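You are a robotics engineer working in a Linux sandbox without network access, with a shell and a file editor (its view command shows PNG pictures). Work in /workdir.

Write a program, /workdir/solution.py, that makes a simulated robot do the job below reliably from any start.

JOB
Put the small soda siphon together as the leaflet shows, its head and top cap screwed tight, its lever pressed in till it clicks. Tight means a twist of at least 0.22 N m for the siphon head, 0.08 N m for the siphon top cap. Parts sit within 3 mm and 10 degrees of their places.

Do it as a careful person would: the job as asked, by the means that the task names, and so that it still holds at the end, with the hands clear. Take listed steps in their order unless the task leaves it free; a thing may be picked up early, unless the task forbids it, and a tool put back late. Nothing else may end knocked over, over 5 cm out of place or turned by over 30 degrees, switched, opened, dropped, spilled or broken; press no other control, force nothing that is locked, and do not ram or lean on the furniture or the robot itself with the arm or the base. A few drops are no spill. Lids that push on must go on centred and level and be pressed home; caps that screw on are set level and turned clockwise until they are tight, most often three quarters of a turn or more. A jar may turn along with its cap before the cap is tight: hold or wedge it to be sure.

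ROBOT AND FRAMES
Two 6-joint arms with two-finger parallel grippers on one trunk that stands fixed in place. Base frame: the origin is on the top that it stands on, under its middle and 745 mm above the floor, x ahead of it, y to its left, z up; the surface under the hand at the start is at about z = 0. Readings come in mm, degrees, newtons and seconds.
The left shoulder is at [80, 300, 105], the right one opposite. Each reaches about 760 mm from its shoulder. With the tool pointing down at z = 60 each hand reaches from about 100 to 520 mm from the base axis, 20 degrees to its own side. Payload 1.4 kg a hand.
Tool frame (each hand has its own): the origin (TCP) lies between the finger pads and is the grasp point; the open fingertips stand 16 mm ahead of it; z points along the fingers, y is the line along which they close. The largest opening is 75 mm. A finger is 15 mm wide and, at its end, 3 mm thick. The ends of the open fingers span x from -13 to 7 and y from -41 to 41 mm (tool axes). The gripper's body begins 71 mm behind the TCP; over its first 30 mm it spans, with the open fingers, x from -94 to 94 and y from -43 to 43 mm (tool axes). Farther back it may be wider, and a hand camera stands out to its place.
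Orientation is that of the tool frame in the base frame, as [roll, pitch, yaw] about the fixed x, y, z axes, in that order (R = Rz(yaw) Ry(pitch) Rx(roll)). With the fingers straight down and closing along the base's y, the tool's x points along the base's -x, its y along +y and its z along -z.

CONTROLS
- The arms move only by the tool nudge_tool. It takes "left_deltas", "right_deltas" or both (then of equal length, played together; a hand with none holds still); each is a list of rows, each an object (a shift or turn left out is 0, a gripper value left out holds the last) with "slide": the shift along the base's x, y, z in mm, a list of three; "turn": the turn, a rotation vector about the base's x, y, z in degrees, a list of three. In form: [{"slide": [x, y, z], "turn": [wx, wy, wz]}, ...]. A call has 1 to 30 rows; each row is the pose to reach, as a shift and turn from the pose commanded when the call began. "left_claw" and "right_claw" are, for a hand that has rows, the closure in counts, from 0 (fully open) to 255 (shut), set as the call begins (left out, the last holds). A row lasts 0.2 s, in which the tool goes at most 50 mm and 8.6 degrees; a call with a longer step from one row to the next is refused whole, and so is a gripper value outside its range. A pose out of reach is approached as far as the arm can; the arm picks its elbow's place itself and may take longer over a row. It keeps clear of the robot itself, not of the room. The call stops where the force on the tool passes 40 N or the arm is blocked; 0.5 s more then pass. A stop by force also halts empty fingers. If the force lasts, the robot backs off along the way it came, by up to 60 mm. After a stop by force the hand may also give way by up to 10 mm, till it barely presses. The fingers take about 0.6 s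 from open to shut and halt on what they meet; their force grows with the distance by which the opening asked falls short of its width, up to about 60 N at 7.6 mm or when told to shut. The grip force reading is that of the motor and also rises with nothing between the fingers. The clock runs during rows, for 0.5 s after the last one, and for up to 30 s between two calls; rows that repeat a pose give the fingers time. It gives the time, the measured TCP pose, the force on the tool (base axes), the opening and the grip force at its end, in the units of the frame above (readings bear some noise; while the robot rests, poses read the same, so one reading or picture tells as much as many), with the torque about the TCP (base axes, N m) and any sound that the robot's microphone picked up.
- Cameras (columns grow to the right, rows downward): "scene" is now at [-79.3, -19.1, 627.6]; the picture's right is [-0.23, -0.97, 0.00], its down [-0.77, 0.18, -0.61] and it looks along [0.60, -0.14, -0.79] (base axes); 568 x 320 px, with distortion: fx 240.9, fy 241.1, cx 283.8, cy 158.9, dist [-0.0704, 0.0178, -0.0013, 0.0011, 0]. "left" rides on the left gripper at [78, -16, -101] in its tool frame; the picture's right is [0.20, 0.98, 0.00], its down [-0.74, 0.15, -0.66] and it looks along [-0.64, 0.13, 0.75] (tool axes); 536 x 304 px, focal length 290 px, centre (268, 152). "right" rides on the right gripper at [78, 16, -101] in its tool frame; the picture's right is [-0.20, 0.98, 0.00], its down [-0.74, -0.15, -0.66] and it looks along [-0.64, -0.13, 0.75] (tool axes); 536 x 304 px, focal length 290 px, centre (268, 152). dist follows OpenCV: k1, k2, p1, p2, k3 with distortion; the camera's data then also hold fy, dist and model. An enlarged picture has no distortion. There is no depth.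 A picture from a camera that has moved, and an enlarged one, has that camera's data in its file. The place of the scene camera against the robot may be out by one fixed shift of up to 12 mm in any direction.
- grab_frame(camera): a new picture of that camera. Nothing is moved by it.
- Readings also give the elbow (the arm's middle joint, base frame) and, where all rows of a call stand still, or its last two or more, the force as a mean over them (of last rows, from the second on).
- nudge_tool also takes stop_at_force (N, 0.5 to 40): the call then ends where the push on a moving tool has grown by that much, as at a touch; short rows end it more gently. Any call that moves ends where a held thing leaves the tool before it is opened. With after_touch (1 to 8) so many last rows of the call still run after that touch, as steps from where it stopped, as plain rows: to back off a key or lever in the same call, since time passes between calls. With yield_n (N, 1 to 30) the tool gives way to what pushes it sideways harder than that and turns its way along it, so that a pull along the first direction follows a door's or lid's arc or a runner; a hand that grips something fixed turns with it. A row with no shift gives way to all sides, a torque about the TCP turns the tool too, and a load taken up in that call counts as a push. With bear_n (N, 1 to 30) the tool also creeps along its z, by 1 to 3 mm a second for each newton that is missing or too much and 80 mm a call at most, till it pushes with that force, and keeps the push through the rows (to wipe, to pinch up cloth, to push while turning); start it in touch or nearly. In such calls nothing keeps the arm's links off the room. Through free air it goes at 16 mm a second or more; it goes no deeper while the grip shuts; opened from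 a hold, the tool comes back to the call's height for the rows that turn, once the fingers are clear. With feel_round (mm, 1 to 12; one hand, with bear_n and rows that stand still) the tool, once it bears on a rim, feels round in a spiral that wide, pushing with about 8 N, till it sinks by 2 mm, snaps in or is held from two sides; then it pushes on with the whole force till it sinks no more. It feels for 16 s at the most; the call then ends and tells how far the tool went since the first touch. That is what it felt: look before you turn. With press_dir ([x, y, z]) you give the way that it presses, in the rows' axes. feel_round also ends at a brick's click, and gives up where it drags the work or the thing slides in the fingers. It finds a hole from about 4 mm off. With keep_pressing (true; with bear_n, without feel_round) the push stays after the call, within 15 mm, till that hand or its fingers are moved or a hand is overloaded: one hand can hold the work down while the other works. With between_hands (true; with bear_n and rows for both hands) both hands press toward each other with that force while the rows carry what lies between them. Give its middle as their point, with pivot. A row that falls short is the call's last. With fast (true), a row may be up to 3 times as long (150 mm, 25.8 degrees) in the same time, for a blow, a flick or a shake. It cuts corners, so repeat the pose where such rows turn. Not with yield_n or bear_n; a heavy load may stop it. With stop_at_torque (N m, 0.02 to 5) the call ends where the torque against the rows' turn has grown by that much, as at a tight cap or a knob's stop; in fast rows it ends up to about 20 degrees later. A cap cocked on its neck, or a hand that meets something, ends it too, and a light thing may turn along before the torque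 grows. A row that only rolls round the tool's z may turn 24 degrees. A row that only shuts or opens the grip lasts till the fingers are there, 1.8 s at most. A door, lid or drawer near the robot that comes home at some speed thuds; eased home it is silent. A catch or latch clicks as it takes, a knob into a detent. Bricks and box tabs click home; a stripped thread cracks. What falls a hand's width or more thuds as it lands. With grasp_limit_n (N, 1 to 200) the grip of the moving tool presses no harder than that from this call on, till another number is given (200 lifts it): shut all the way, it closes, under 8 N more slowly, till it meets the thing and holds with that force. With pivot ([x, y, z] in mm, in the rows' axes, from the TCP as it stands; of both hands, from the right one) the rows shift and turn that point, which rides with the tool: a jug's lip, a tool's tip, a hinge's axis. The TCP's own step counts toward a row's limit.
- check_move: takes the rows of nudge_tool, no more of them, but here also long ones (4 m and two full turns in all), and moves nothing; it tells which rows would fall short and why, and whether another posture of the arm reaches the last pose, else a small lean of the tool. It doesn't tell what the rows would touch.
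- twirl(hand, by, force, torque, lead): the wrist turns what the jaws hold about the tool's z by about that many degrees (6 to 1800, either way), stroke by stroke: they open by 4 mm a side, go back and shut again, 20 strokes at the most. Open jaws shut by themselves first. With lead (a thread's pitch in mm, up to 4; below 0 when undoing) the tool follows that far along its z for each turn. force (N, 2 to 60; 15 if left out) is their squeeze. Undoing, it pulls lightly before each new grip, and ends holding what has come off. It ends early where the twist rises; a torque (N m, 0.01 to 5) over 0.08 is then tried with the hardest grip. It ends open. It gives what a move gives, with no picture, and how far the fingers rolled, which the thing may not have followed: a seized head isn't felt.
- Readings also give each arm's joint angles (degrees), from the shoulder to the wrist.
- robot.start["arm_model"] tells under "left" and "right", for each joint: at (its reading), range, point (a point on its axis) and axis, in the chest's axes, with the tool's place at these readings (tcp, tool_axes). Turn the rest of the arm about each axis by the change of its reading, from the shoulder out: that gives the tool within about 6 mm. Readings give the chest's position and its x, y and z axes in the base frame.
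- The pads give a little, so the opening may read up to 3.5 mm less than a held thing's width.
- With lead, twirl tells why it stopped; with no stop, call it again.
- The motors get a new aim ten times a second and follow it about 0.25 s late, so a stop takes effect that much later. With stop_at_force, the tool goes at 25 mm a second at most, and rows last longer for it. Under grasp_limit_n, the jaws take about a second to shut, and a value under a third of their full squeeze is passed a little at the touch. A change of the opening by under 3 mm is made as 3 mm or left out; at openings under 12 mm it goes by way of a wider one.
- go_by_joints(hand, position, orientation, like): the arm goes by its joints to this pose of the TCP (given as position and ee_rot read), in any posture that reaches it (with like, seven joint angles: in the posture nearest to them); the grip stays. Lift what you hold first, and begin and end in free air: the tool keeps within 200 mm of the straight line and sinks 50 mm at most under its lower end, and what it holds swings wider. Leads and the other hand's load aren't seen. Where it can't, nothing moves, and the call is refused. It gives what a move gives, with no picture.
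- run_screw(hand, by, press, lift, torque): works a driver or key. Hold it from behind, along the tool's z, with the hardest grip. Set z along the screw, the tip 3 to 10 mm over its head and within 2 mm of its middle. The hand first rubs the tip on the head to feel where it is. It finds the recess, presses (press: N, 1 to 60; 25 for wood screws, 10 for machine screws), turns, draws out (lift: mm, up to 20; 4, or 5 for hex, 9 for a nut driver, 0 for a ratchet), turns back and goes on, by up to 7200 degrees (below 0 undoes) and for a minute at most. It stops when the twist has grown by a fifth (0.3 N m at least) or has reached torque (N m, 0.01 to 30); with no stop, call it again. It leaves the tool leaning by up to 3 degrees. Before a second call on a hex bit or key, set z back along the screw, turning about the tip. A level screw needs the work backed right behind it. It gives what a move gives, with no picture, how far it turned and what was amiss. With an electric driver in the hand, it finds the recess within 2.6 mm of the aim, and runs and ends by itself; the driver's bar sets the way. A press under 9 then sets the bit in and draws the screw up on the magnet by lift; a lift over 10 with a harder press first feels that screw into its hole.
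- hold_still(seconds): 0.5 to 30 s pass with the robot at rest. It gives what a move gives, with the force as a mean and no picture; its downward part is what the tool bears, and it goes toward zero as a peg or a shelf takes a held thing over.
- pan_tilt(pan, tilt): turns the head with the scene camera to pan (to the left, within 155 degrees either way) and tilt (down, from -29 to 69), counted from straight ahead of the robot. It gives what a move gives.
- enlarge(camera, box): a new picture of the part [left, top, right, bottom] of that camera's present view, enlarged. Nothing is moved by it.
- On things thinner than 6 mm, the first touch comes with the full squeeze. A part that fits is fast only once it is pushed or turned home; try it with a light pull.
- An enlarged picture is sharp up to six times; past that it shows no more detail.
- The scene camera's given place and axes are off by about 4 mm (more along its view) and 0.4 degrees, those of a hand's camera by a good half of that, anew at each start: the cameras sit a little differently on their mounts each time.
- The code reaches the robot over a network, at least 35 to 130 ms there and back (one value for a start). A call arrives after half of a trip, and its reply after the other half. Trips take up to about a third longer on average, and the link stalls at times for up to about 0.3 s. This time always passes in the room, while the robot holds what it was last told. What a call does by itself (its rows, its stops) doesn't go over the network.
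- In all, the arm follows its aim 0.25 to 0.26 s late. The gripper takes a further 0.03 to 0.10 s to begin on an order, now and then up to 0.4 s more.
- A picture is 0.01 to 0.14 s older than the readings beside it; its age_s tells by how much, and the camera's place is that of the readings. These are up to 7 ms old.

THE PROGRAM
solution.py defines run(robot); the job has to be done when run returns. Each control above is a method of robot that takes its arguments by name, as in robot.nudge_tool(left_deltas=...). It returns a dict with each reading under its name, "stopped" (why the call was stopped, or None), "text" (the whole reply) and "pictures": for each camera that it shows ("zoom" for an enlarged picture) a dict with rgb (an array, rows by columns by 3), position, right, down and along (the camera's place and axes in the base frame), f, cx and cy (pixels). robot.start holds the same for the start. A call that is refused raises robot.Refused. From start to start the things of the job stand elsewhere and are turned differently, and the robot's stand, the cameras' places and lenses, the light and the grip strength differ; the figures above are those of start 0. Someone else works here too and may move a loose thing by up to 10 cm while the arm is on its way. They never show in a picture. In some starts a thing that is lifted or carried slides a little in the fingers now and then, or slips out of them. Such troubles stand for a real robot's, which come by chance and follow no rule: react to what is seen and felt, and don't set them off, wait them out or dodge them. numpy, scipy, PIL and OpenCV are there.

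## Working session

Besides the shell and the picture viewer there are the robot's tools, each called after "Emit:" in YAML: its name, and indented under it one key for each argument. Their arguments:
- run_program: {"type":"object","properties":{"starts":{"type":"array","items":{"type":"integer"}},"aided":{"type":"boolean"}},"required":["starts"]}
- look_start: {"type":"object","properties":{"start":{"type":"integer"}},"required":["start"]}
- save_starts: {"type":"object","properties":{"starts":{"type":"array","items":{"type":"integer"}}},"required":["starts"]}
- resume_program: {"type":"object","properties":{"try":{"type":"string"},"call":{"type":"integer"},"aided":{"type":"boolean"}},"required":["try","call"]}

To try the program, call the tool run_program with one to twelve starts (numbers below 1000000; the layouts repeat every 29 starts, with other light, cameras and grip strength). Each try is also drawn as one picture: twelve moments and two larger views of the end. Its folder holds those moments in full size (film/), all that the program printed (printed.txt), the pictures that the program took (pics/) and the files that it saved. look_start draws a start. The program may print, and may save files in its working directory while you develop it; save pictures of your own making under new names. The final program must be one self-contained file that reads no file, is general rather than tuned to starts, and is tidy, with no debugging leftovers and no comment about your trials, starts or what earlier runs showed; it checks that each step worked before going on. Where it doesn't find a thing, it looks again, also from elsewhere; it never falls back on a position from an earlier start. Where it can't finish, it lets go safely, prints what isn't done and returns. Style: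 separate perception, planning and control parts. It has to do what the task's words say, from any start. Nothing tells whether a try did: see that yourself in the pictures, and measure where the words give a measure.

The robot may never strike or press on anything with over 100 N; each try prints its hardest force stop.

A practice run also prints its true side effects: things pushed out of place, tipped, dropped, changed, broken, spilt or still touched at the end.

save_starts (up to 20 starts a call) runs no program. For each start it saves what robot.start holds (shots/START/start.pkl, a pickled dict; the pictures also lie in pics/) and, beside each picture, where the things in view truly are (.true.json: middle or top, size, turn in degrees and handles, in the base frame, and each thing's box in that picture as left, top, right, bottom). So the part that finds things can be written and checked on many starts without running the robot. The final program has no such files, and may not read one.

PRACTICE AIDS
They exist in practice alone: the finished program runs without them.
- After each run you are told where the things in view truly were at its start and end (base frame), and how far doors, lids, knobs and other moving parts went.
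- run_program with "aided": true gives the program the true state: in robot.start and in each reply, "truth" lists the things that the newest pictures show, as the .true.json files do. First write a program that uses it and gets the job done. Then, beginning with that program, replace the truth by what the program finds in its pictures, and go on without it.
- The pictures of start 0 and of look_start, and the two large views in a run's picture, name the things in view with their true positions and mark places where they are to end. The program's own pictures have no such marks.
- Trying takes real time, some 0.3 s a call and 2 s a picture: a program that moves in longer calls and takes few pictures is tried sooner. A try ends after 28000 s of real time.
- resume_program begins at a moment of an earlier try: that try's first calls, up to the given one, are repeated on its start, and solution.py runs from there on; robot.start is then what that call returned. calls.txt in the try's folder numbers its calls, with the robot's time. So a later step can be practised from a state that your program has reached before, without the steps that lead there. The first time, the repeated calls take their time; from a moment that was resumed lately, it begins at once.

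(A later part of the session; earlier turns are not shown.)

```bash
cd /workdir && awk 'length>120 && !/# dev$/ {print FILENAME":"FNR":"$0}' src/[a-w]_*.py | sed 's/src\///; s/\.py//'
```

```text
a_geom:180:    """Each joint's torque (N m) for a unit force (N) at a point of the tool's frame and for a unit torque, along x, y and z."""
b_shapes:81:        turns = (np.arctan2(points[..., 1], points[..., 0]) / (2 * np.pi) % 1)[..., None] + np.arange(math.ceil(self.course[-1, 0]))
c_parts:26:    'bottle': Shape([Lathe([(0, 0, 0), (31, 0, 0.3), (33, 3, 0), (33, 121, 0), (28.8, 137, 0), (14.1, 156.6, 0), (14.1, 172, 0),
c_parts:27:                            (14.9, 172, 1), (14.9, 183.5, 0.7), (14.3, 185, 0.5), (9.3, 185, 0.4), (9, 160, 0), (0, 160, 0)])],
c_parts:29:    'seal': Shape([Lathe([(4.5, 0, 0), (8.5, 0, 1), (8.5, 6, 0), (14, 6, 1), (14, 11, 1), (5.6, 11, 0.7), (4.5, 10, 1)])], (0, 0, 8)),
c_parts:30:    'tube': Shape([Lathe([(0, 0, 0), (2.8, 0, 1), (4, 4, 0), (4, 165, 0), (10.8, 165, 1), (10.8, 168, 1), (6, 168, 0.5), (6, 175, 0.5),
c_parts:35:    'plunger': Shape([Lathe([(0, 0, 0), (6.8, 0, 1), (6.8, 3, 0), (7, 3, 1), (7, 12.2, 1), (2.55, 12.2, 0.5), (2.55, 37.1, 0.5),
c_parts:41:    'stand': Shape([Lathe([(0, 0, 0), (40, 0, 1), (40, 10, 0.5), (38, 12, 0.5), (21, 12, 0.5), (21, 50, 1), (5, 50, 0.5)])], (0, 0, 25)),
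c_parts:46:    """Both fingers in the tool's frame: as a cover for what lies behind them, or with the edges that their camera sees."""
c_parts:79:    """How a thing looks and lies: the balls that cover it, its tint against the table, its area in view and its resting poses.
c_parts:92:    Body('bottle', _stack(34, 30, 118, 15) + _wreath(34, 12, 11) + [(0, 0, 140, 22)] + _stack(15.5, 160, 172) + _wreath(15.5, 6, 180, 6),
c_parts:101:         rests=[_rest(26.5, 103.6, 69), _rest(26.5, 103.6, -69), _rest(20, 89.5, 73), _rest(20, 89.5, -73), _rest(0), _rest(59, 180)]),
c_parts:104:    Body('lever', _wreath(7.2, 3, 2.5, 5) + [(11, 0, 2.5, 3.5), (17, 0, 2.5, 3.5)] + [(x, 0, 6.5, 7.5) for x in (26, 35, 44, 54)],
c_parts:118:    bottle: its seat in the end, the narrow gates that it passes on the way down, where it is released, and its berth after that.
c_parts:136:    Part('head', 26, (0, 0, 49), (-1, 0, 8), 58, (40, 50, 60), seat=172.5, gates=(201, 190), release=181, weight=0.7, pitch=3, firm=0.25, opening=44),
c_parts:138:    Part('lever', 13.2, (30, 0, 8), (1, 0, 12), 45, (36, 41, 47), seat=218, gates=(243, 231.5), release=222, slant=(0.05, 1, 0.05)),
c_parts:140:    Part('cap', 34, (0, 0, 21), (-1, 0, 7), 20, (38, 44, 52), seat=224, gates=(243, 231.5), release=228.5, pitch=1.5, firm=0.19, opening=50),
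d_vision:126:            grid = (at + slide * np.c_[normals[:, 1], -normals[:, 0]])[:, None] + steps[None, :, None] * normals[:, None]
d_vision:185:                    push = np.stack([((e.view.project(world + 0.01 * d) - at) * normals).sum(1) * 100 for d in np.eye(3)], 1)
d_vision:221:            maps.append(cv2.GaussianBlur(cv2.dilate(likeness.astype(np.float32), np.ones((2, 2), np.uint8)), (0, 0), 0.8))
e_calib:42:        return np.r_[point, np.degrees(axis[:2])], np.vstack([turns[:6], shifts[:3], turns[6:9], shifts[3:], turns[9:]]).T
e_calib:49:    TILT = np.array([[1, 0, 0, 0, 0, 0], [0, 1, 0, 0, 0, 0], [0, 0, 1, 0, 0, 0], [0, 0, 0, 0, 1, 0], [0, 0, 0, -1, 0, 0]], float)
e_calib:59:            self.sightings.append((side, inverse(side, usual), np.zeros(3), -EZ, usual[2, 3] - 4, mark, np.diag([0.3, 0.3, 0.3, 0, 0])))
e_calib:63:        self.landmarks.append({'place': np.array(place[:2], float), 'first': np.array(place[:2], float), 'spread': spread})
e_calib:93:        """Learn from a fit of a standing thing. Gives its landmark: the old one, a new one if it moved, None if it is not standing."""
f_scene:56:        """The table's long straight edges as planes that face inward, each with the shade beyond it, which shows a wall."""
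f_sight:166:        """A view of some points, its camera shifted so that it shows the siphon where that is reckoned to be; or None."""
f_sight:194:        siphon, points = self.world.siphon_shape().around(215 * EZ), apply(head, np.vstack([50 * CIRCLE + 20 * EZ, 60 * EZ]))
f_sight:205:        """A part's pose over the siphon, from the first two of some views that agree on it from different sides; or None."""
f_sight:233:        """The pose of a part that sits on the siphon's axis at about a guessed height, by the first camera that sees it; or None."""
f_survey:48:            mask &= ~view.shadow(np.vstack([np.zeros((0, 4))] + [self.world.balls_of(other) for other in self.world.loose()
f_survey:49:                                                                 if other is not thing and other.body.tint @ body.tint > 0]), 2.0)
f_survey:50:        count, _, stats, middles = cv2.connectedComponentsWithStats(cv2.morphologyEx(mask.astype(np.uint8), cv2.MORPH_CLOSE, disc(1)))
f_survey:61:        """Fit a thing near any of some guessed poses, in an enlarged view. Its merit is that of its edges and of its colour."""
f_survey:63:        shape = self.world.siphon_shape().around(body.centre) if thing is self.world.bottle else body.shape.around(body.centre)
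f_survey:68:        fits = [locate([view], shape, guesses, reach, stiffness(reach, 1.5, 15, rise=1.0), tries=min(8, 2 * len(guesses)))
f_survey:76:        """How far a fit can be believed: it has the thing's colour, a low thing has table round it, and it has not misled before."""
f_survey:121:        """Search a camera's whole view for some things, and if asked its enlarged parts, too. Gives those still missing."""
f_survey:136:            clear = view.holds(view.project(points)) & ~Balls(self.in_the_way(thing) + (0, 0, 0, 8)).hides(points, view.eye)
f_survey:138:                near = ndimage.binary_dilation(likeness(tints * 1.4, thing.body.tint) | likeness(tints, thing.body.tint), iterations=2)
f_survey:175:        """Of some (side, posture), the one from which that hand's camera would show most; None if little is left to see."""
g_collide:120:    """How far the wrist is in front of the axis about which the arm swings. Near that axis the arm cannot be steered."""
g_collide:122:    return SHOULDER_OUT + UPPER_ARM * np.sin(upper) + FOREARM * np.sin(fore - math.radians(FOREARM_BEND)) + WRIST_LINK * np.sin(link)
g_collide:158:    """Corners of a path in the joints that keeps the margin, or near its ends as much as these do; None if there is none."""
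g_collide:205:                owner = np.concatenate([np.full(len(between_joints(a, b, 60.0)) - 1, k) for k, (a, b) in enumerate(zip(path, path[1:]))])
h_plan:32:    """Grasps by which a thing can be taken as it lies, and fitted. At a negative lean the hand's camera cannot watch that."""
h_plan:61:            slopes += list(itertools.product(range(-36, 37, 8), (10, -10))) if len(rolls) == 1 and way is not thing.part else []
h_plan:66:                    found.append(Grasp(way, pose(place, R), lean, abs(roll) / 3 + abs(tilt) + 2 * (way is not thing.part)))
h_plan:90:            found.append(Grasp(part, inv(thing.T) @ tool, lean, abs(tilt + 5) / 4 + abs(lean) / 15 + touch / 2, direction(course) * 55))
h_plan:100:    """A resting pose of a hand's load, tilted to make the fingers steeper, and just clear of the table; or None if it hangs high."""
h_plan:105:    load, tool = moved_balls(T, thing.body.balls), moved_balls(T @ inv(thing.in_hand), hand_balls(hand.side, thing.part.opening))
h_plan:121:    """Those of some (tag, poses) that the arm can reach, as (tag, first posture, joint margin, gap to each obstacle)."""
h_plan:206:                    merit = min(margin, 15) + np.interp(room, (-6, 1, 12, 30), (-25, 1, 14.4, 18)) + np.interp(gaps[0], (-2.5, -1, 1), (-12, -1, 1))
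h_plan:224:        others = Balls(np.vstack([ROBOT_BALLS] + [self.world.balls_of(one) for one in self.world.loose() if one is not thing]))
h_plan:242:        """Poses at which a hand can let go of its load: handy ones on the table, or else ones from which it topples into these."""
h_plan:261:        return best_first(option._replace(merit=option.merit - angle_between(option.plan.tool[:3, 2], -EZ) / 2 - (option.plan.lean < 0) * 3)
h_plan:265:        """Ways to move a thing that cannot be gripped to where it has more room. The grasp's sequel is the hand's stroke."""
h_plan:276:            clear = self.room_at(thing, thing.centre + np.outer((25, 50), direction(course))).min() > min(thing.body.radius, self.room_at(thing, thing.centre[None])[0] - 5)
h_plan:279:            choices = [(grasp, [T, backed(T, 25), backed(T, 50), shifted(T, grasp.sequel / 2), shifted(T, grasp.sequel), backed(shifted(T, grasp.sequel), 50)])
h_plan:282:                found += [Option(gain / 2 + min(margin, 10) + min(gaps[1:].min(), 12) * 1.5 - grasp.dislike, hand, grasp)
h_plan:288:        """Grips with which a thing can be set down elsewhere, to be picked better. The grasp's sequel is its new pose."""
h_plan:305:        """Grips with which the bottle can be carried low to a site. The grasp's sequel is the list of its poses on the way."""
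h_plan:320:                    found.append(Option(merit + end.merit / 2 - height / 8 - abs(bow) / 50, hand, grasp._replace(sequel=route)))
h_plan:357:        merits = np.minimum(room, 120) - np.hypot(points[:, 0] - 310, 1.3 * points[:, 1]) / 2 - np.linalg.norm(points - self.site, axis=1) / 20
h_plan:368:        """The headings, in clockwise order, at which a hand can grip a part on the siphon to turn it, and its postures there."""
h_plan:370:        choices = [(k, [self.turning_pose(part, part.seat, yaw), backed(self.turning_pose(part, part.release, yaw), 35)]) for k, yaw in enumerate(yaws)]
h_plan:378:        """Ways for one hand to turn a part while the other holds the bottle. The plan is the holder's pose and the headings."""
h_plan:415:        """Postures from which a hand's camera sees a point past a busy arm and, if one is given, across a blind direction."""
h_plan:419:            choices.append(((yaw, lean, distance, sight), [pose(point - distance * sight - rotation @ (78, 0, -101), rotation)]))
h_plan:428:                found.append(Option(merit - distance / 15 - abs(lean - np.mean(leans)) / 10 - abs(joints[5]) / 40, hand, joints))
k_hand:29:            reply['stopped'] = reply['stopped'] or next((line for line in reply['text'].splitlines() if 'out of reach' in line), None)
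k_hand:120:        """The force with which a point of the tool's frame pushes on the room, and the twist, by the strain of the joints."""
k_hand:128:        return own if bare or self.load is None else np.vstack([own, moved_balls(self.load.in_hand, self.load.body.balls)])
k_hand:195:        self.require(self.sweep([blend(start, goal, (k + 1) / count) for k in range(count)], keep_lag, 8.0, speed=speed, turn=5.0))
m_moves:99:        """Bring the camera of a free hand over a thing, where its known height tells how far away it is. Gives the hand, or None."""
m_moves:113:        """Bring a hand before the best of some grasps, and choose anew by what it sees from there. Gives the hand and the grasp."""
m_moves:126:                if option.hand is hand and option.merit > options[0].merit - 6 and np.all(np.less(gap(hand.pose, standoff(option)), (28, 20))):
m_moves:191:        """Set the load down at a pose on the table, from a little above it. If that is no resting pose, it has to be found anew."""
m_moves:214:        hand.require(hand.sweep([blend(a, b, t) for a, b in zip(route, route[1:]) for t in (0.25, 0.5, 0.75, 1)], speed=20, turn=5))
n_siphon:8:    """A held part on its way into the siphon. Heights are those of its foot; the bias is how far it hangs from where it is reckoned."""
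n_siphon:200:            self.mover.rest(partner, hand.arm_balls(np.array([hand.joints_for(self.tool(yaw)) for yaw in np.linspace(self.first, self.last, 5)])))
n_siphon:215:        hand.require(hand.sweep([self.tool(yaw) for yaw in np.linspace(self.yaw, self.first, 2 + int((self.first - self.yaw) / 3))]))
n_siphon:232:            hand.require(hand.sweep([shifted(turned(start, rot_z(-turn), centre), -EZ * drop * turn) for turn in turns], turn=5.0))
p_job:97:                    list(itertools.islice((mark for mark in near if mark is not thing and self.eyes.glance(hand, mark)), 2))
p_job:244:        return self.mover.pick(thing, lambda: self.planner.picks(thing, [slot_heading(self.world)] if thing.name == 'lever' else None))[0]
```

```bash
cd /workdir && wc -l src/*.py && awk 'length>120 && !/# dev$/ {print FILENAME":"FNR":"$0}' src/[a-w]_*.py
```

```text
   202 src/a_geom.py
   193 src/b_shapes.py
   157 src/c_parts.py
   280 src/d_vision.py
   114 src/e_calib.py
   170 src/f_scene.py
   246 src/f_sight.py
   178 src/f_survey.py
   210 src/g_collide.py
   429 src/h_plan.py
   249 src/k_hand.py
   283 src/m_moves.py
   257 src/n_siphon.py
   321 src/p_job.py
    87 src/x_dev.py
  3376 total
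src/a_geom.py:180:    """Each joint's torque (N m) for a unit force (N) at a point of the tool's frame and for a unit torque, along x, y and z."""
src/b_shapes.py:81:        turns = (np.arctan2(points[..., 1], points[..., 0]) / (2 * np.pi) % 1)[..., None] + np.arange(math.ceil(self.course[-1, 0]))
src/c_parts.py:26:    'bottle': Shape([Lathe([(0, 0, 0), (31, 0, 0.3), (33, 3, 0), (33, 121, 0), (28.8, 137, 0), (14.1, 156.6, 0), (14.1, 172, 0),
src/c_parts.py:27:                            (14.9, 172, 1), (14.9, 183.5, 0.7), (14.3, 185, 0.5), (9.3, 185, 0.4), (9, 160, 0), (0, 160, 0)])],
src/c_parts.py:29:    'seal': Shape([Lathe([(4.5, 0, 0), (8.5, 0, 1), (8.5, 6, 0), (14, 6, 1), (14, 11, 1), (5.6, 11, 0.7), (4.5, 10, 1)])], (0, 0, 8)),
src/c_parts.py:30:    'tube': Shape([Lathe([(0, 0, 0), (2.8, 0, 1), (4, 4, 0), (4, 165, 0), (10.8, 165, 1), (10.8, 168, 1), (6, 168, 0.5), (6, 175, 0.5),
src/c_parts.py:35:    'plunger': Shape([Lathe([(0, 0, 0), (6.8, 0, 1), (6.8, 3, 0), (7, 3, 1), (7, 12.2, 1), (2.55, 12.2, 0.5), (2.55, 37.1, 0.5),
src/c_parts.py:41:    'stand': Shape([Lathe([(0, 0, 0), (40, 0, 1), (40, 10, 0.5), (38, 12, 0.5), (21, 12, 0.5), (21, 50, 1), (5, 50, 0.5)])], (0, 0, 25)),
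src/c_parts.py:46:    """Both fingers in the tool's frame: as a cover for what lies behind them, or with the edges that their camera sees."""
src/c_parts.py:79:    """How a thing looks and lies: the balls that cover it, its tint against the table, its area in view and its resting poses.
src/c_parts.py:92:    Body('bottle', _stack(34, 30, 118, 15) + _wreath(34, 12, 11) + [(0, 0, 140, 22)] + _stack(15.5, 160, 172) + _wreath(15.5, 6, 180, 6),
src/c_parts.py:101:         rests=[_rest(26.5, 103.6, 69), _rest(26.5, 103.6, -69), _rest(20, 89.5, 73), _rest(20, 89.5, -73), _rest(0), _rest(59, 180)]),
src/c_parts.py:104:    Body('lever', _wreath(7.2, 3, 2.5, 5) + [(11, 0, 2.5, 3.5), (17, 0, 2.5, 3.5)] + [(x, 0, 6.5, 7.5) for x in (26, 35, 44, 54)],
src/c_parts.py:118:    bottle: its seat in the end, the narrow gates that it passes on the way down, where it is released, and its berth after that.
src/c_parts.py:136:    Part('head', 26, (0, 0, 49), (-1, 0, 8), 58, (40, 50, 60), seat=172.5, gates=(201, 190), release=181, weight=0.7, pitch=3, firm=0.25, opening=44),
src/c_parts.py:138:    Part('lever', 13.2, (30, 0, 8), (1, 0, 12), 45, (36, 41, 47), seat=218, gates=(243, 231.5), release=222, slant=(0.05, 1, 0.05)),
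src/c_parts.py:140:    Part('cap', 34, (0, 0, 21), (-1, 0, 7), 20, (38, 44, 52), seat=224, gates=(243, 231.5), release=228.5, pitch=1.5, firm=0.19, opening=50),
src/d_vision.py:126:            grid = (at + slide * np.c_[normals[:, 1], -normals[:, 0]])[:, None] + steps[None, :, None] * normals[:, None]
src/d_vision.py:185:                    push = np.stack([((e.view.project(world + 0.01 * d) - at) * normals).sum(1) * 100 for d in np.eye(3)], 1)
src/d_vision.py:221:            maps.append(cv2.GaussianBlur(cv2.dilate(likeness.astype(np.float32), np.ones((2, 2), np.uint8)), (0, 0), 0.8))
src/e_calib.py:42:        return np.r_[point, np.degrees(axis[:2])], np.vstack([turns[:6], shifts[:3], turns[6:9], shifts[3:], turns[9:]]).T
src/e_calib.py:49:    TILT = np.array([[1, 0, 0, 0, 0, 0], [0, 1, 0, 0, 0, 0], [0, 0, 1, 0, 0, 0], [0, 0, 0, 0, 1, 0], [0, 0, 0, -1, 0, 0]], float)
src/e_calib.py:59:            self.sightings.append((side, inverse(side, usual), np.zeros(3), -EZ, usual[2, 3] - 4, mark, np.diag([0.3, 0.3, 0.3, 0, 0])))
src/e_calib.py:63:        self.landmarks.append({'place': np.array(place[:2], float), 'first': np.array(place[:2], float), 'spread': spread})
src/e_calib.py:93:        """Learn from a fit of a standing thing. Gives its landmark: the old one, a new one if it moved, None if it is not standing."""
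src/f_scene.py:56:        """The table's long straight edges as planes that face inward, each with the shade beyond it, which shows a wall."""
src/f_sight.py:166:        """A view of some points, its camera shifted so that it shows the siphon where that is reckoned to be; or None."""
src/f_sight.py:194:        siphon, points = self.world.siphon_shape().around(215 * EZ), apply(head, np.vstack([50 * CIRCLE + 20 * EZ, 60 * EZ]))
src/f_sight.py:205:        """A part's pose over the siphon, from the first two of some views that agree on it from different sides; or None."""
src/f_sight.py:233:        """The pose of a part that sits on the siphon's axis at about a guessed height, by the first camera that sees it; or None."""
src/f_survey.py:48:            mask &= ~view.shadow(np.vstack([np.zeros((0, 4))] + [self.world.balls_of(other) for other in self.world.loose()
src/f_survey.py:49:                                                                 if other is not thing and other.body.tint @ body.tint > 0]), 2.0)
src/f_survey.py:50:        count, _, stats, middles = cv2.connectedComponentsWithStats(cv2.morphologyEx(mask.astype(np.uint8), cv2.MORPH_CLOSE, disc(1)))
src/f_survey.py:61:        """Fit a thing near any of some guessed poses, in an enlarged view. Its merit is that of its edges and of its colour."""
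src/f_survey.py:63:        shape = self.world.siphon_shape().around(body.centre) if thing is self.world.bottle else body.shape.around(body.centre)
src/f_survey.py:68:        fits = [locate([view], shape, guesses, reach, stiffness(reach, 1.5, 15, rise=1.0), tries=min(8, 2 * len(guesses)))
src/f_survey.py:76:        """How far a fit can be believed: it has the thing's colour, a low thing has table round it, and it has not misled before."""
src/f_survey.py:121:        """Search a camera's whole view for some things, and if asked its enlarged parts, too. Gives those still missing."""
src/f_survey.py:136:            clear = view.holds(view.project(points)) & ~Balls(self.in_the_way(thing) + (0, 0, 0, 8)).hides(points, view.eye)
src/f_survey.py:138:                near = ndimage.binary_dilation(likeness(tints * 1.4, thing.body.tint) | likeness(tints, thing.body.tint), iterations=2)
src/f_survey.py:175:        """Of some (side, posture), the one from which that hand's camera would show most; None if little is left to see."""
src/g_collide.py:120:    """How far the wrist is in front of the axis about which the arm swings. Near that axis the arm cannot be steered."""
src/g_collide.py:122:    return SHOULDER_OUT + UPPER_ARM * np.sin(upper) + FOREARM * np.sin(fore - math.radians(FOREARM_BEND)) + WRIST_LINK * np.sin(link)
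src/g_collide.py:158:    """Corners of a path in the joints that keeps the margin, or near its ends as much as these do; None if there is none."""
src/g_collide.py:205:                owner = np.concatenate([np.full(len(between_joints(a, b, 60.0)) - 1, k) for k, (a, b) in enumerate(zip(path, path[1:]))])
src/h_plan.py:32:    """Grasps by which a thing can be taken as it lies, and fitted. At a negative lean the hand's camera cannot watch that."""
src/h_plan.py:61:            slopes += list(itertools.product(range(-36, 37, 8), (10, -10))) if len(rolls) == 1 and way is not thing.part else []
src/h_plan.py:66:                    found.append(Grasp(way, pose(place, R), lean, abs(roll) / 3 + abs(tilt) + 2 * (way is not thing.part)))
src/h_plan.py:90:            found.append(Grasp(part, inv(thing.T) @ tool, lean, abs(tilt + 5) / 4 + abs(lean) / 15 + touch / 2, direction(course) * 55))
src/h_plan.py:100:    """A resting pose of a hand's load, tilted to make the fingers steeper, and just clear of the table; or None if it hangs high."""
src/h_plan.py:105:    load, tool = moved_balls(T, thing.body.balls), moved_balls(T @ inv(thing.in_hand), hand_balls(hand.side, thing.part.opening))
src/h_plan.py:121:    """Those of some (tag, poses) that the arm can reach, as (tag, first posture, joint margin, gap to each obstacle)."""
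src/h_plan.py:206:                    merit = min(margin, 15) + np.interp(room, (-6, 1, 12, 30), (-25, 1, 14.4, 18)) + np.interp(gaps[0], (-2.5, -1, 1), (-12, -1, 1))
src/h_plan.py:224:        others = Balls(np.vstack([ROBOT_BALLS] + [self.world.balls_of(one) for one in self.world.loose() if one is not thing]))
src/h_plan.py:242:        """Poses at which a hand can let go of its load: handy ones on the table, or else ones from which it topples into these."""
src/h_plan.py:261:        return best_first(option._replace(merit=option.merit - angle_between(option.plan.tool[:3, 2], -EZ) / 2 - (option.plan.lean < 0) * 3)
src/h_plan.py:265:        """Ways to move a thing that cannot be gripped to where it has more room. The grasp's sequel is the hand's stroke."""
src/h_plan.py:276:            clear = self.room_at(thing, thing.centre + np.outer((25, 50), direction(course))).min() > min(thing.body.radius, self.room_at(thing, thing.centre[None])[0] - 5)
src/h_plan.py:279:            choices = [(grasp, [T, backed(T, 25), backed(T, 50), shifted(T, grasp.sequel / 2), shifted(T, grasp.sequel), backed(shifted(T, grasp.sequel), 50)])
src/h_plan.py:282:                found += [Option(gain / 2 + min(margin, 10) + min(gaps[1:].min(), 12) * 1.5 - grasp.dislike, hand, grasp)
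src/h_plan.py:288:        """Grips with which a thing can be set down elsewhere, to be picked better. The grasp's sequel is its new pose."""
src/h_plan.py:305:        """Grips with which the bottle can be carried low to a site. The grasp's sequel is the list of its poses on the way."""
src/h_plan.py:320:                    found.append(Option(merit + end.merit / 2 - height / 8 - abs(bow) / 50, hand, grasp._replace(sequel=route)))
src/h_plan.py:357:        merits = np.minimum(room, 120) - np.hypot(points[:, 0] - 310, 1.3 * points[:, 1]) / 2 - np.linalg.norm(points - self.site, axis=1) / 20
src/h_plan.py:368:        """The headings, in clockwise order, at which a hand can grip a part on the siphon to turn it, and its postures there."""
src/h_plan.py:370:        choices = [(k, [self.turning_pose(part, part.seat, yaw), backed(self.turning_pose(part, part.release, yaw), 35)]) for k, yaw in enumerate(yaws)]
src/h_plan.py:378:        """Ways for one hand to turn a part while the other holds the bottle. The plan is the holder's pose and the headings."""
src/h_plan.py:415:        """Postures from which a hand's camera sees a point past a busy arm and, if one is given, across a blind direction."""
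src/h_plan.py:419:            choices.append(((yaw, lean, distance, sight), [pose(point - distance * sight - rotation @ (78, 0, -101), rotation)]))
src/h_plan.py:428:                found.append(Option(merit - distance / 15 - abs(lean - np.mean(leans)) / 10 - abs(joints[5]) / 40, hand, joints))
src/k_hand.py:29:            reply['stopped'] = reply['stopped'] or next((line for line in reply['text'].splitlines() if 'out of reach' in line), None)
src/k_hand.py:120:        """The force with which a point of the tool's frame pushes on the room, and the twist, by the strain of the joints."""
src/k_hand.py:128:        return own if bare or self.load is None else np.vstack([own, moved_balls(self.load.in_hand, self.load.body.balls)])
src/k_hand.py:195:        self.require(self.sweep([blend(start, goal, (k + 1) / count) for k in range(count)], keep_lag, 8.0, speed=speed, turn=5.0))
src/m_moves.py:99:        """Bring the camera of a free hand over a thing, where its known height tells how far away it is. Gives the hand, or None."""
src/m_moves.py:113:        """Bring a hand before the best of some grasps, and choose anew by what it sees from there. Gives the hand and the grasp."""
src/m_moves.py:126:                if option.hand is hand and option.merit > options[0].merit - 6 and np.all(np.less(gap(hand.pose, standoff(option)), (28, 20))):
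src/m_moves.py:191:        """Set the load down at a pose on the table, from a little above it. If that is no resting pose, it has to be found anew."""
src/m_moves.py:214:        hand.require(hand.sweep([blend(a, b, t) for a, b in zip(route, route[1:]) for t in (0.25, 0.5, 0.75, 1)], speed=20, turn=5))
src/n_siphon.py:8:    """A held part on its way into the siphon. Heights are those of its foot; the bias is how far it hangs from where it is reckoned."""
src/n_siphon.py:200:            self.mover.rest(partner, hand.arm_balls(np.array([hand.joints_for(self.tool(yaw)) for yaw in np.linspace(self.first, self.last, 5)])))
src/n_siphon.py:215:        hand.require(hand.sweep([self.tool(yaw) for yaw in np.linspace(self.yaw, self.first, 2 + int((self.first - self.yaw) / 3))]))
src/n_siphon.py:232:            hand.require(hand.sweep([shifted(turned(start, rot_z(-turn), centre), -EZ * drop * turn) for turn in turns], turn=5.0))
src/p_job.py:97:                    list(itertools.islice((mark for mark in near if mark is not thing and self.eyes.glance(hand, mark)), 2))
src/p_job.py:244:        return self.mover.pick(thing, lambda: self.planner.picks(thing, [slot_heading(self.world)] if thing.name == 'lever' else None))[0]
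```

```bash
cd /workdir && cat final.sh build.sh ed.py; ls; ls bak | tail -30
```

```text
cd /workdir && cat src/[a-w]_*.py | grep -v '  # dev$' > solution.py && python3 -c "import ast;ast.parse(open('solution.py').read())"
cd /workdir; cat src/[a-w]_*.py src/x_dev.py exp.py > solution.py; python3 -m py_compile solution.py
def sub(f, a, b, n=1):
    p = '/workdir/src/' + f + '.py'; s = open(p).read()
    assert s.count(a) >= 1 and (n == 0 or s.count(a) == n), (f, a[:60], s.count(a))
    open(p, 'w').write(s.replace(a, b))
def cut(f, a, b, new):
    """replace from the start of a up to (not including) b; b=None: to the end"""
    p = '/workdir/src/' + f + '.py'; s = open(p).read()
    assert s.count(a) == 1, (f, a[:60], s.count(a))
    i = s.index(a); j = len(s) if b is None else s.index(b, i + 1)
    open(p, 'w').write(s[:i] + new + s[j:])
__pycache__
bak
build.sh
cov.py
cov.sh
dev.py
dry.py
e1.py
ed.py
exp.py
exp_back.py
exp_off.py
final.sh
g1.py
g10.py
g11.py
g12.py
g13.py
g14.py
g15.py
g2.py
g3.py
g4.py
g5.py
g6.py
g7.py
g8.py
g9.py
h1.py
last.sh
lg.py
lib.py
m1.py
m10.py
m11.py
m12.py
m2.py
m3.py
m4.py
m5.py
m6.py
m7.py
m8.py
m9.py
m9b.py
mont.py
o.sh
off.py
p1.py
p2.py
p3.py
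pics
pl.py
pl2.py
plot.py
runs
shots
solution.py
src
start0
sv.py
sv2.py
sv3.py
t1.py
t2.py
t3.py
t4.py
t5.py
t6.py
t7.py
t8.py
tmp
tr.py
tw.py
tw2.py
tw3.py
tw4.py
tw5.py
v1.py
v2.py
v3.py
v4.py
wrap.py
final_077.py
src_023
src_052
src_053
src_060
src_061
src_070
src_072
src_076
src_077
src_083
src_ctx3
src_ctx4a
```

```bash
cd /workdir && cat src/a_geom.py src/b_shapes.py
```

```text
import collections
import contextlib
import copy
import functools
import itertools
import math

import cv2
import numpy as np
from scipy import ndimage
from scipy.spatial.transform import Rotation

# =====================================================================================
# Geometry: poses are 4 x 4 matrices, lengths are millimetres, angles are degrees
# =====================================================================================

SIDES = ('left', 'right')
EX, EY, EZ = np.eye(3)


def other(side):
    return 'right' if side == 'left' else 'left'


def unit(v):
    v = np.asarray(v, float)
    return v / max(np.linalg.norm(v), 1e-12)


def norm(v):
    return float(np.linalg.norm(v))


def wrap(angle):
    return (angle + 180.0) % 360.0 - 180.0


def cross(a, b):
    return np.array([a[1] * b[2] - a[2] * b[1], a[2] * b[0] - a[0] * b[2], a[0] * b[1] - a[1] * b[0]])


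def rot(vector):
    """The rotation matrix of a rotation vector."""
    return cv2.Rodrigues(np.radians(np.asarray(vector, float)))[0]


def rotvec(matrix):
    return Rotation.from_matrix(matrix[:3, :3]).as_rotvec(degrees=True)


def rot_x(angle):
    c, s = math.cos(math.radians(angle)), math.sin(math.radians(angle))
    return np.array([[1, 0, 0], [0, c, -s], [0, s, c]])


def rot_y(angle):
    c, s = math.cos(math.radians(angle)), math.sin(math.radians(angle))
    return np.array([[c, 0, s], [0, 1, 0], [-s, 0, c]])


def rot_z(angle):
    c, s = math.cos(math.radians(angle)), math.sin(math.radians(angle))
    return np.array([[c, -s, 0], [s, c, 0], [0, 0, 1]])


def pose(position=(0, 0, 0), rotation=None):
    T = np.eye(4)
    T[:3, 3] = position
    if rotation is not None:
        T[:3, :3] = rotation
    return T


def inv(T):
    return pose(-T[:3, :3].T @ T[:3, 3], T[:3, :3].T)


def apply(T, points):
    return np.asarray(points, float) @ T[:3, :3].T + T[:3, 3]


def shifted(T, by):
    return pose(T[:3, 3] + by, T[:3, :3])


def turned(T, rotation, about):
    """T turned by a rotation matrix about a point."""
    return pose(about + rotation @ (T[:3, 3] - about), rotation @ T[:3, :3])


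def angle_between(a, b):
    return math.degrees(math.atan2(norm(cross(a, b)), float(np.dot(a, b))))


def align(a, b):
    """The smallest rotation that takes direction a to direction b."""
    axis = cross(unit(a), unit(b))
    if norm(axis) < 1e-9:
        if np.dot(a, b) > 0:
            return np.eye(3)
        axis = cross(a, EX if abs(unit(a)[0]) < 0.9 else EY)
    return rot(unit(axis) * angle_between(a, b))


def heading(v):
    return math.degrees(math.atan2(v[1], v[0]))


def direction(angle):
    return np.array([math.cos(math.radians(angle)), math.sin(math.radians(angle)), 0.0])


def gap(A, B):
    """Distance and angle between two poses."""
    cosine = (np.trace(A[:3, :3].T @ B[:3, :3]) - 1) / 2
    return norm(A[:3, 3] - B[:3, 3]), math.degrees(math.acos(min(1.0, max(-1.0, cosine))))


def blend(A, B, t):
    turn = rotvec(B[:3, :3] @ A[:3, :3].T)
    return pose(A[:3, 3] + t * (B[:3, 3] - A[:3, 3]), rot(turn * t) @ A[:3, :3])


def hand_rotation(yaw, lean):
    """Fingers that close level and lean from straight down toward the heading yaw."""
    return rot_z(yaw) @ rot_y(180.0 - lean)


# =====================================================================================
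# Kinematics: joints are (swing, shoulder, elbow, wrist pitch, wrist yaw, roll)
# =====================================================================================

ARM_BASE = {'left': np.array([60.0, 300.0, 105.0]), 'right': np.array([60.0, -300.0, 105.0])}
SHOULDER_OUT, UPPER_ARM, WRIST_LINK = 20.0, 264.0, 74.0
FOREARM, FOREARM_BEND = math.hypot(60, 245), math.degrees(math.atan2(60, 245))
WRIST_TO_TCP = np.array([44.0, 0.0, 166.3])
JOINT_LOW = {side: np.array([swing, -88.0, 2.0, -88.0, -88.0, -118.0]) for side, swing in zip(SIDES, (-173.0, -148.0))}
JOINT_HIGH = {side: np.array([swing, 118.0, 175.0, 88.0, 88.0, 118.0]) for side, swing in zip(SIDES, (148.0, 173.0))}
JOINT_SPRING = np.radians([80.0, 80.0, 80.0, 10.0, 10.0, 10.0])
JOINT_FRICTION = np.array([0.3, 0.45, 0.45, 0.05, 0.04, 0.04])


def joint_frames(side, q):
    """Frames at the shoulder, the elbow, the wrist's pitch joint, the wrist's middle and the TCP."""
    swing = rot_z(q[0])
    shoulder = pose(ARM_BASE[side] + swing[:, 0] * SHOULDER_OUT, swing @ rot_y(q[1]))
    elbow = pose(apply(shoulder, (0, 0, UPPER_ARM)), swing @ rot_y(q[1] + q[2]))
    pitch = pose(apply(elbow, (-60, 0, 245)), swing @ rot_y(q[1] + q[2] + q[3]))
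    wrist = pose(apply(pitch, (0, 0, WRIST_LINK)), pitch[:3, :3] @ rot_x(q[4]))
    tool = wrist[:3, :3] @ rot_z(q[5])
    return shoulder, elbow, pitch, wrist, pose(wrist[:3, 3] + tool @ WRIST_TO_TCP, tool)


def forward(side, q):
    return joint_frames(side, q)[-1]


def inverse(side, T):
    """The joint angles that reach a TCP pose, whatever their limits; None where the arm is too short."""
    w = T[:3, 3] - T[:3, :3] @ WRIST_TO_TCP - ARM_BASE[side]
    swing = heading(w)
    R = rot_z(-swing) @ T[:3, :3]
    yaw = math.degrees(math.asin(max(-1.0, min(1.0, -R[1, 2]))))
    pitch = math.degrees(math.atan2(R[0, 2], R[2, 2]))
    pitch += 360.0 if pitch < -60 else 0.0
    roll = math.degrees(math.atan2(R[1, 0], R[1, 1]))
    out = math.hypot(w[0], w[1]) - SHOULDER_OUT - WRIST_LINK * math.sin(math.radians(pitch))
    up = w[2] - WRIST_LINK * math.cos(math.radians(pitch))
    cosine = (out * out + up * up - UPPER_ARM ** 2 - FOREARM ** 2) / (2 * UPPER_ARM * FOREARM)
    if abs(cosine) > 1.005:
        return None
    cosine = max(-1.0, min(1.0, cosine))
    bend = math.acos(cosine)
    shoulder = math.degrees(math.atan2(out, up) - math.atan2(FOREARM * math.sin(bend), UPPER_ARM + FOREARM * cosine))
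    elbow = math.degrees(bend) + FOREARM_BEND
    return np.array([swing, shoulder, elbow, pitch - shoulder - elbow, yaw, roll])


def levers(side, q, point):
    """Each joint's torque (N m) for a unit force (N) at a point of the tool's frame and for a unit torque, along x, y and z."""
    shoulder, elbow, pitch, wrist, tool = joint_frames(side, q)
    axes = np.array([EZ, shoulder[:3, 1], elbow[:3, 1], pitch[:3, 1], wrist[:3, 0], wrist[:3, 2]])
    centres = np.array([ARM_BASE[side]] + [F[:3, 3] for F in (shoulder, elbow, pitch, wrist, wrist)])
    return np.c_[np.cross(axes, apply(tool, point) - centres) / 1000, axes]


def joint_margin(side, q):
    """How far the nearest joint is from its limit, or the elbow from a straight arm."""
    if q is None:
        return -180.0
    bend = q[2] - FOREARM_BEND - 12.0
    return float(min(np.min(q - JOINT_LOW[side]), np.min(JOINT_HIGH[side] - q), bend, 0.65 * bend))


def outreach(side, q):
    """How far the TCP is from the axis about which the arm swings."""
    return norm((forward(side, q)[:3, 3] - ARM_BASE[side])[:2])


def read_pose(side, reply):
    return pose(reply[side + '_position'],
                Rotation.from_euler('xyz', reply[side + '_ee_rot'], degrees=True).as_matrix())


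# =====================================================================================
# Shapes: solids that know their inside and the edges that they show to an eye
# =====================================================================================

def _spaced(length, step):
    n = max(2, int(length / step))
    return (np.arange(n) + 0.5) / n


def _segment(a, b, step, weight=1.0):
    t = _spaced(norm(b - a), step)
    return a + t[:, None] * (b - a), np.tile(unit(b - a), (len(t), 1)), np.full(len(t), weight)


def _ring(r, z, step, weight=1.0):
    a = 2 * np.pi * _spaced(2 * np.pi * r, step)
    c, s = np.cos(a), np.sin(a)
    return np.c_[r * c, r * s, np.full(len(a), z)], np.c_[-s, c, 0 * a], np.full(len(a), weight)


def _limbs(r0, z0, r1, z1, eye, step, weight=1.0):
    """The two outlines of a cone's piece that stands on the z axis."""
    slope = (r1 - r0) / (z1 - z0)
    cosine = (r0 + slope * (eye[2] - z0)) / max(math.hypot(eye[0], eye[1]), 1e-6)
    if abs(cosine) >= 1:
        return []
    sides = [direction(heading(eye) + sign * math.degrees(math.acos(cosine))) for sign in (-1, 1)]
    return [_segment(r0 * d + z0 * EZ, r1 * d + z1 * EZ, step, weight) for d in sides]


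class Lathe:
    """A solid of revolution. Its profile is a list of (radius, height, weight of the ring's edge there)."""

    CELL = 0.1

    def __init__(self, profile, frame=None, outline=1.0):
        self.profile = np.array(profile, float)
        self.frame = np.eye(4) if frame is None else frame
        self.outline = outline
        self.low = self.profile[:, 1].min() - 1
        cells = (self.profile[:, :2] - (0, self.low)) / self.CELL
        self.raster = np.zeros((int(cells[:, 1].max()) + 10, int(cells[:, 0].max()) + 10), np.uint8)
        cv2.fillPoly(self.raster, [np.round(cells * 16).astype(np.int32)], 1, shift=4)
        self.raster = cv2.erode(self.raster, np.ones((3, 3), np.uint8))

    def inside(self, points):
        p = apply(inv(self.frame), points)
        col = np.minimum((np.hypot(p[..., 0], p[..., 1]) / self.CELL + 0.5).astype(int), self.raster.shape[1] - 1)
        row = np.clip(((p[..., 2] - self.low) / self.CELL + 0.5).astype(int), 0, self.raster.shape[0] - 1)
        return self.raster[row, col] > 0

    def edges(self, eye, step):
        eye = apply(inv(self.frame), eye)
        found = [_ring(r, z, step, w) for r, z, w in self.profile if w > 0]
        for (r0, z0, _), (r1, z1, _) in zip(self.profile[:-1], self.profile[1:]):
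            if z1 - z0 > 0.9 and self.outline:
                found += _limbs(r0, z0, r1, z1, eye, step, self.outline)
        return [(apply(self.frame, p), t @ self.frame[:3, :3].T, w) for p, t, w in found]


def rod(a, b, radius, end=0.0):
    a, b = np.array(a, float), np.array(b, float)
    length = norm(b - a)
    return Lathe([(0, 0, 0), (radius, 0, 0), (radius, length, end), (0, length, 0)], pose(a, align(EZ, b - a)))


class Coil:
    """A wire wound about the z axis. Its course is a list of (turns, height)."""

    def __init__(self, radius, wire, course):
        self.radius, self.wire, self.course = radius, wire, np.array(course, float)

    def _centre(self, turns):
        angle = 2 * np.pi * turns
        return np.stack([self.radius * np.cos(angle), self.radius * np.sin(angle), np.interp(turns, *self.course.T)],
                        -1)

    def inside(self, points):
        turns = (np.arctan2(points[..., 1], points[..., 0]) / (2 * np.pi) % 1)[..., None] + np.arange(math.ceil(self.course[-1, 0]))
        up = np.abs(np.interp(turns, *self.course.T, right=1e3) - points[..., 2:]).min(-1)
        return np.hypot(up, np.hypot(points[..., 0], points[..., 1]) - self.radius) < self.wire - 0.1

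    def edges(self, eye, step):
        turns = _spaced(2 * np.pi * self.radius * self.course[-1, 0], step) * self.course[-1, 0]
        centres = self._centre(turns)
        tangents = (self._centre(turns + 1e-4) - centres) / (2e-4 * np.pi * self.radius)
        out = np.cross(tangents, eye - centres)
        out *= self.wire / np.linalg.norm(out, axis=1)[:, None]
        return [(centres + sign * out, tangents, np.ones(len(turns))) for sign in (-1, 1)]


class Block:
    """A convex solid between two end faces with the same number of corners."""

    def __init__(self, first, second, weight=1.0):
        self.first, self.second, self.weight = np.array(first, float), np.array(second, float), weight
        middle = np.vstack([self.first, self.second]).mean(0)
        n = len(self.first)
        faces = [self.first, self.second]
        faces += [np.array([self.first[i], self.first[(i + 1) % n], self.second[(i + 1) % n], self.second[i]])
                  for i in range(n)]
        self.planes = []
        for face in faces:
            normal = unit(cross(face[2] - face[0], face[-1] - face[1]))
            normal *= np.sign(normal @ (face.mean(0) - middle))
            self.planes.append(np.append(normal, -normal @ face.mean(0)))
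        self.planes = np.array(self.planes)

    def inside(self, points, skin=0.15):
        return (points @ self.planes[:, :3].T + self.planes[:, 3]).max(-1) < -skin

    def edges(self, eye, step):
        if not self.weight:
            return []
        pairs = list(zip(self.first, self.second))
        for face in (self.first, self.second):
            pairs += list(zip(face, np.roll(face, 1, 0)))
        return [_segment(a, b, step, self.weight) for a, b in pairs]


def box(x0, x1, y0, y1, z0, z1, weight=1.0):
    return Block(*[[(x, y0, z0), (x, y1, z0), (x, y1, z1), (x, y0, z1)] for x in (x0, x1)], weight)


class Shape:
    """Solids joined together, less a cut, with further straight edges."""

    RAY = np.cumsum(np.r_[0.5, 0.3 * 1.055 ** np.arange(56)])

    def __init__(self, solids, middle, cut=None, lines=()):
        self.solids, self.middle, self.cut = solids, np.array(middle, float), cut
        self.lines = np.array(lines, float)

    def inside(self, points):
        hit = np.any([s.inside(points) for s in self.solids], 0)
        return hit & ~self.cut.inside(points, -0.1) if self.cut else hit

    def around(self, middle):
        """The same shape, to be fitted about another point."""
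        twin = copy.copy(self)
        twin.middle = np.array(middle, float)
        return twin

    def hides(self, points, eye):
        ray = eye - points
        ray /= np.linalg.norm(ray, axis=1)[:, None]
        return self.inside(points[:, None] + self.RAY[None, :, None] * ray[:, None]).any(1)

    def edges(self, eye, step):
        """Points, tangents and weights of the edges that the eye sees."""
        found = [e for s in self.solids for e in s.edges(eye, step)] + [_segment(a, b, step) for a, b in self.lines]
        points, tangents, weights = (np.concatenate(c) for c in zip(*found))
        keep = ~self.hides(points, eye)
        if self.cut:
            keep &= ~self.cut.inside(points)
        return points[keep], tangents[keep], weights[keep]


class Group(Shape):
    """Shapes fixed to each other, each with its pose. Those that are mere covers hide edges, but have none."""

    def __init__(self, members, covers, middle):
        self.members, self.covers, self.middle = members, members + covers, np.array(middle, float)

    def inside(self, points):
        return np.any([shape.inside(apply(inv(T), points)) for shape, T in self.covers], 0)

    def edges(self, eye, step):
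        found = []
        for shape, T in self.members:
            points, tangents, weights = shape.edges(apply(inv(T), eye), step)
            points, keep = apply(T, points), np.ones(len(points), bool)
            for cover, where in self.covers:
                if cover is not shape and keep.any():
                    keep[keep] = ~cover.hides(apply(inv(where), points[keep]), apply(inv(where), eye))
            found.append((points[keep], tangents[keep] @ T[:3, :3].T, weights[keep]))
        return tuple(np.concatenate(c) for c in zip(*found))


class Squashed(Shape):
    """A soft shape, pressed together along its y to a share of its width."""

    def __init__(self, shape, share):
        self.shape, self.scale, self.middle = shape, np.array([1, share, 1]), shape.middle

    def inside(self, points):
        return self.shape.inside(points / self.scale)

    def edges(self, eye, step):
        points, tangents, weights = self.shape.edges(eye / self.scale, step)
        return points * self.scale, tangents * self.scale, weights
```

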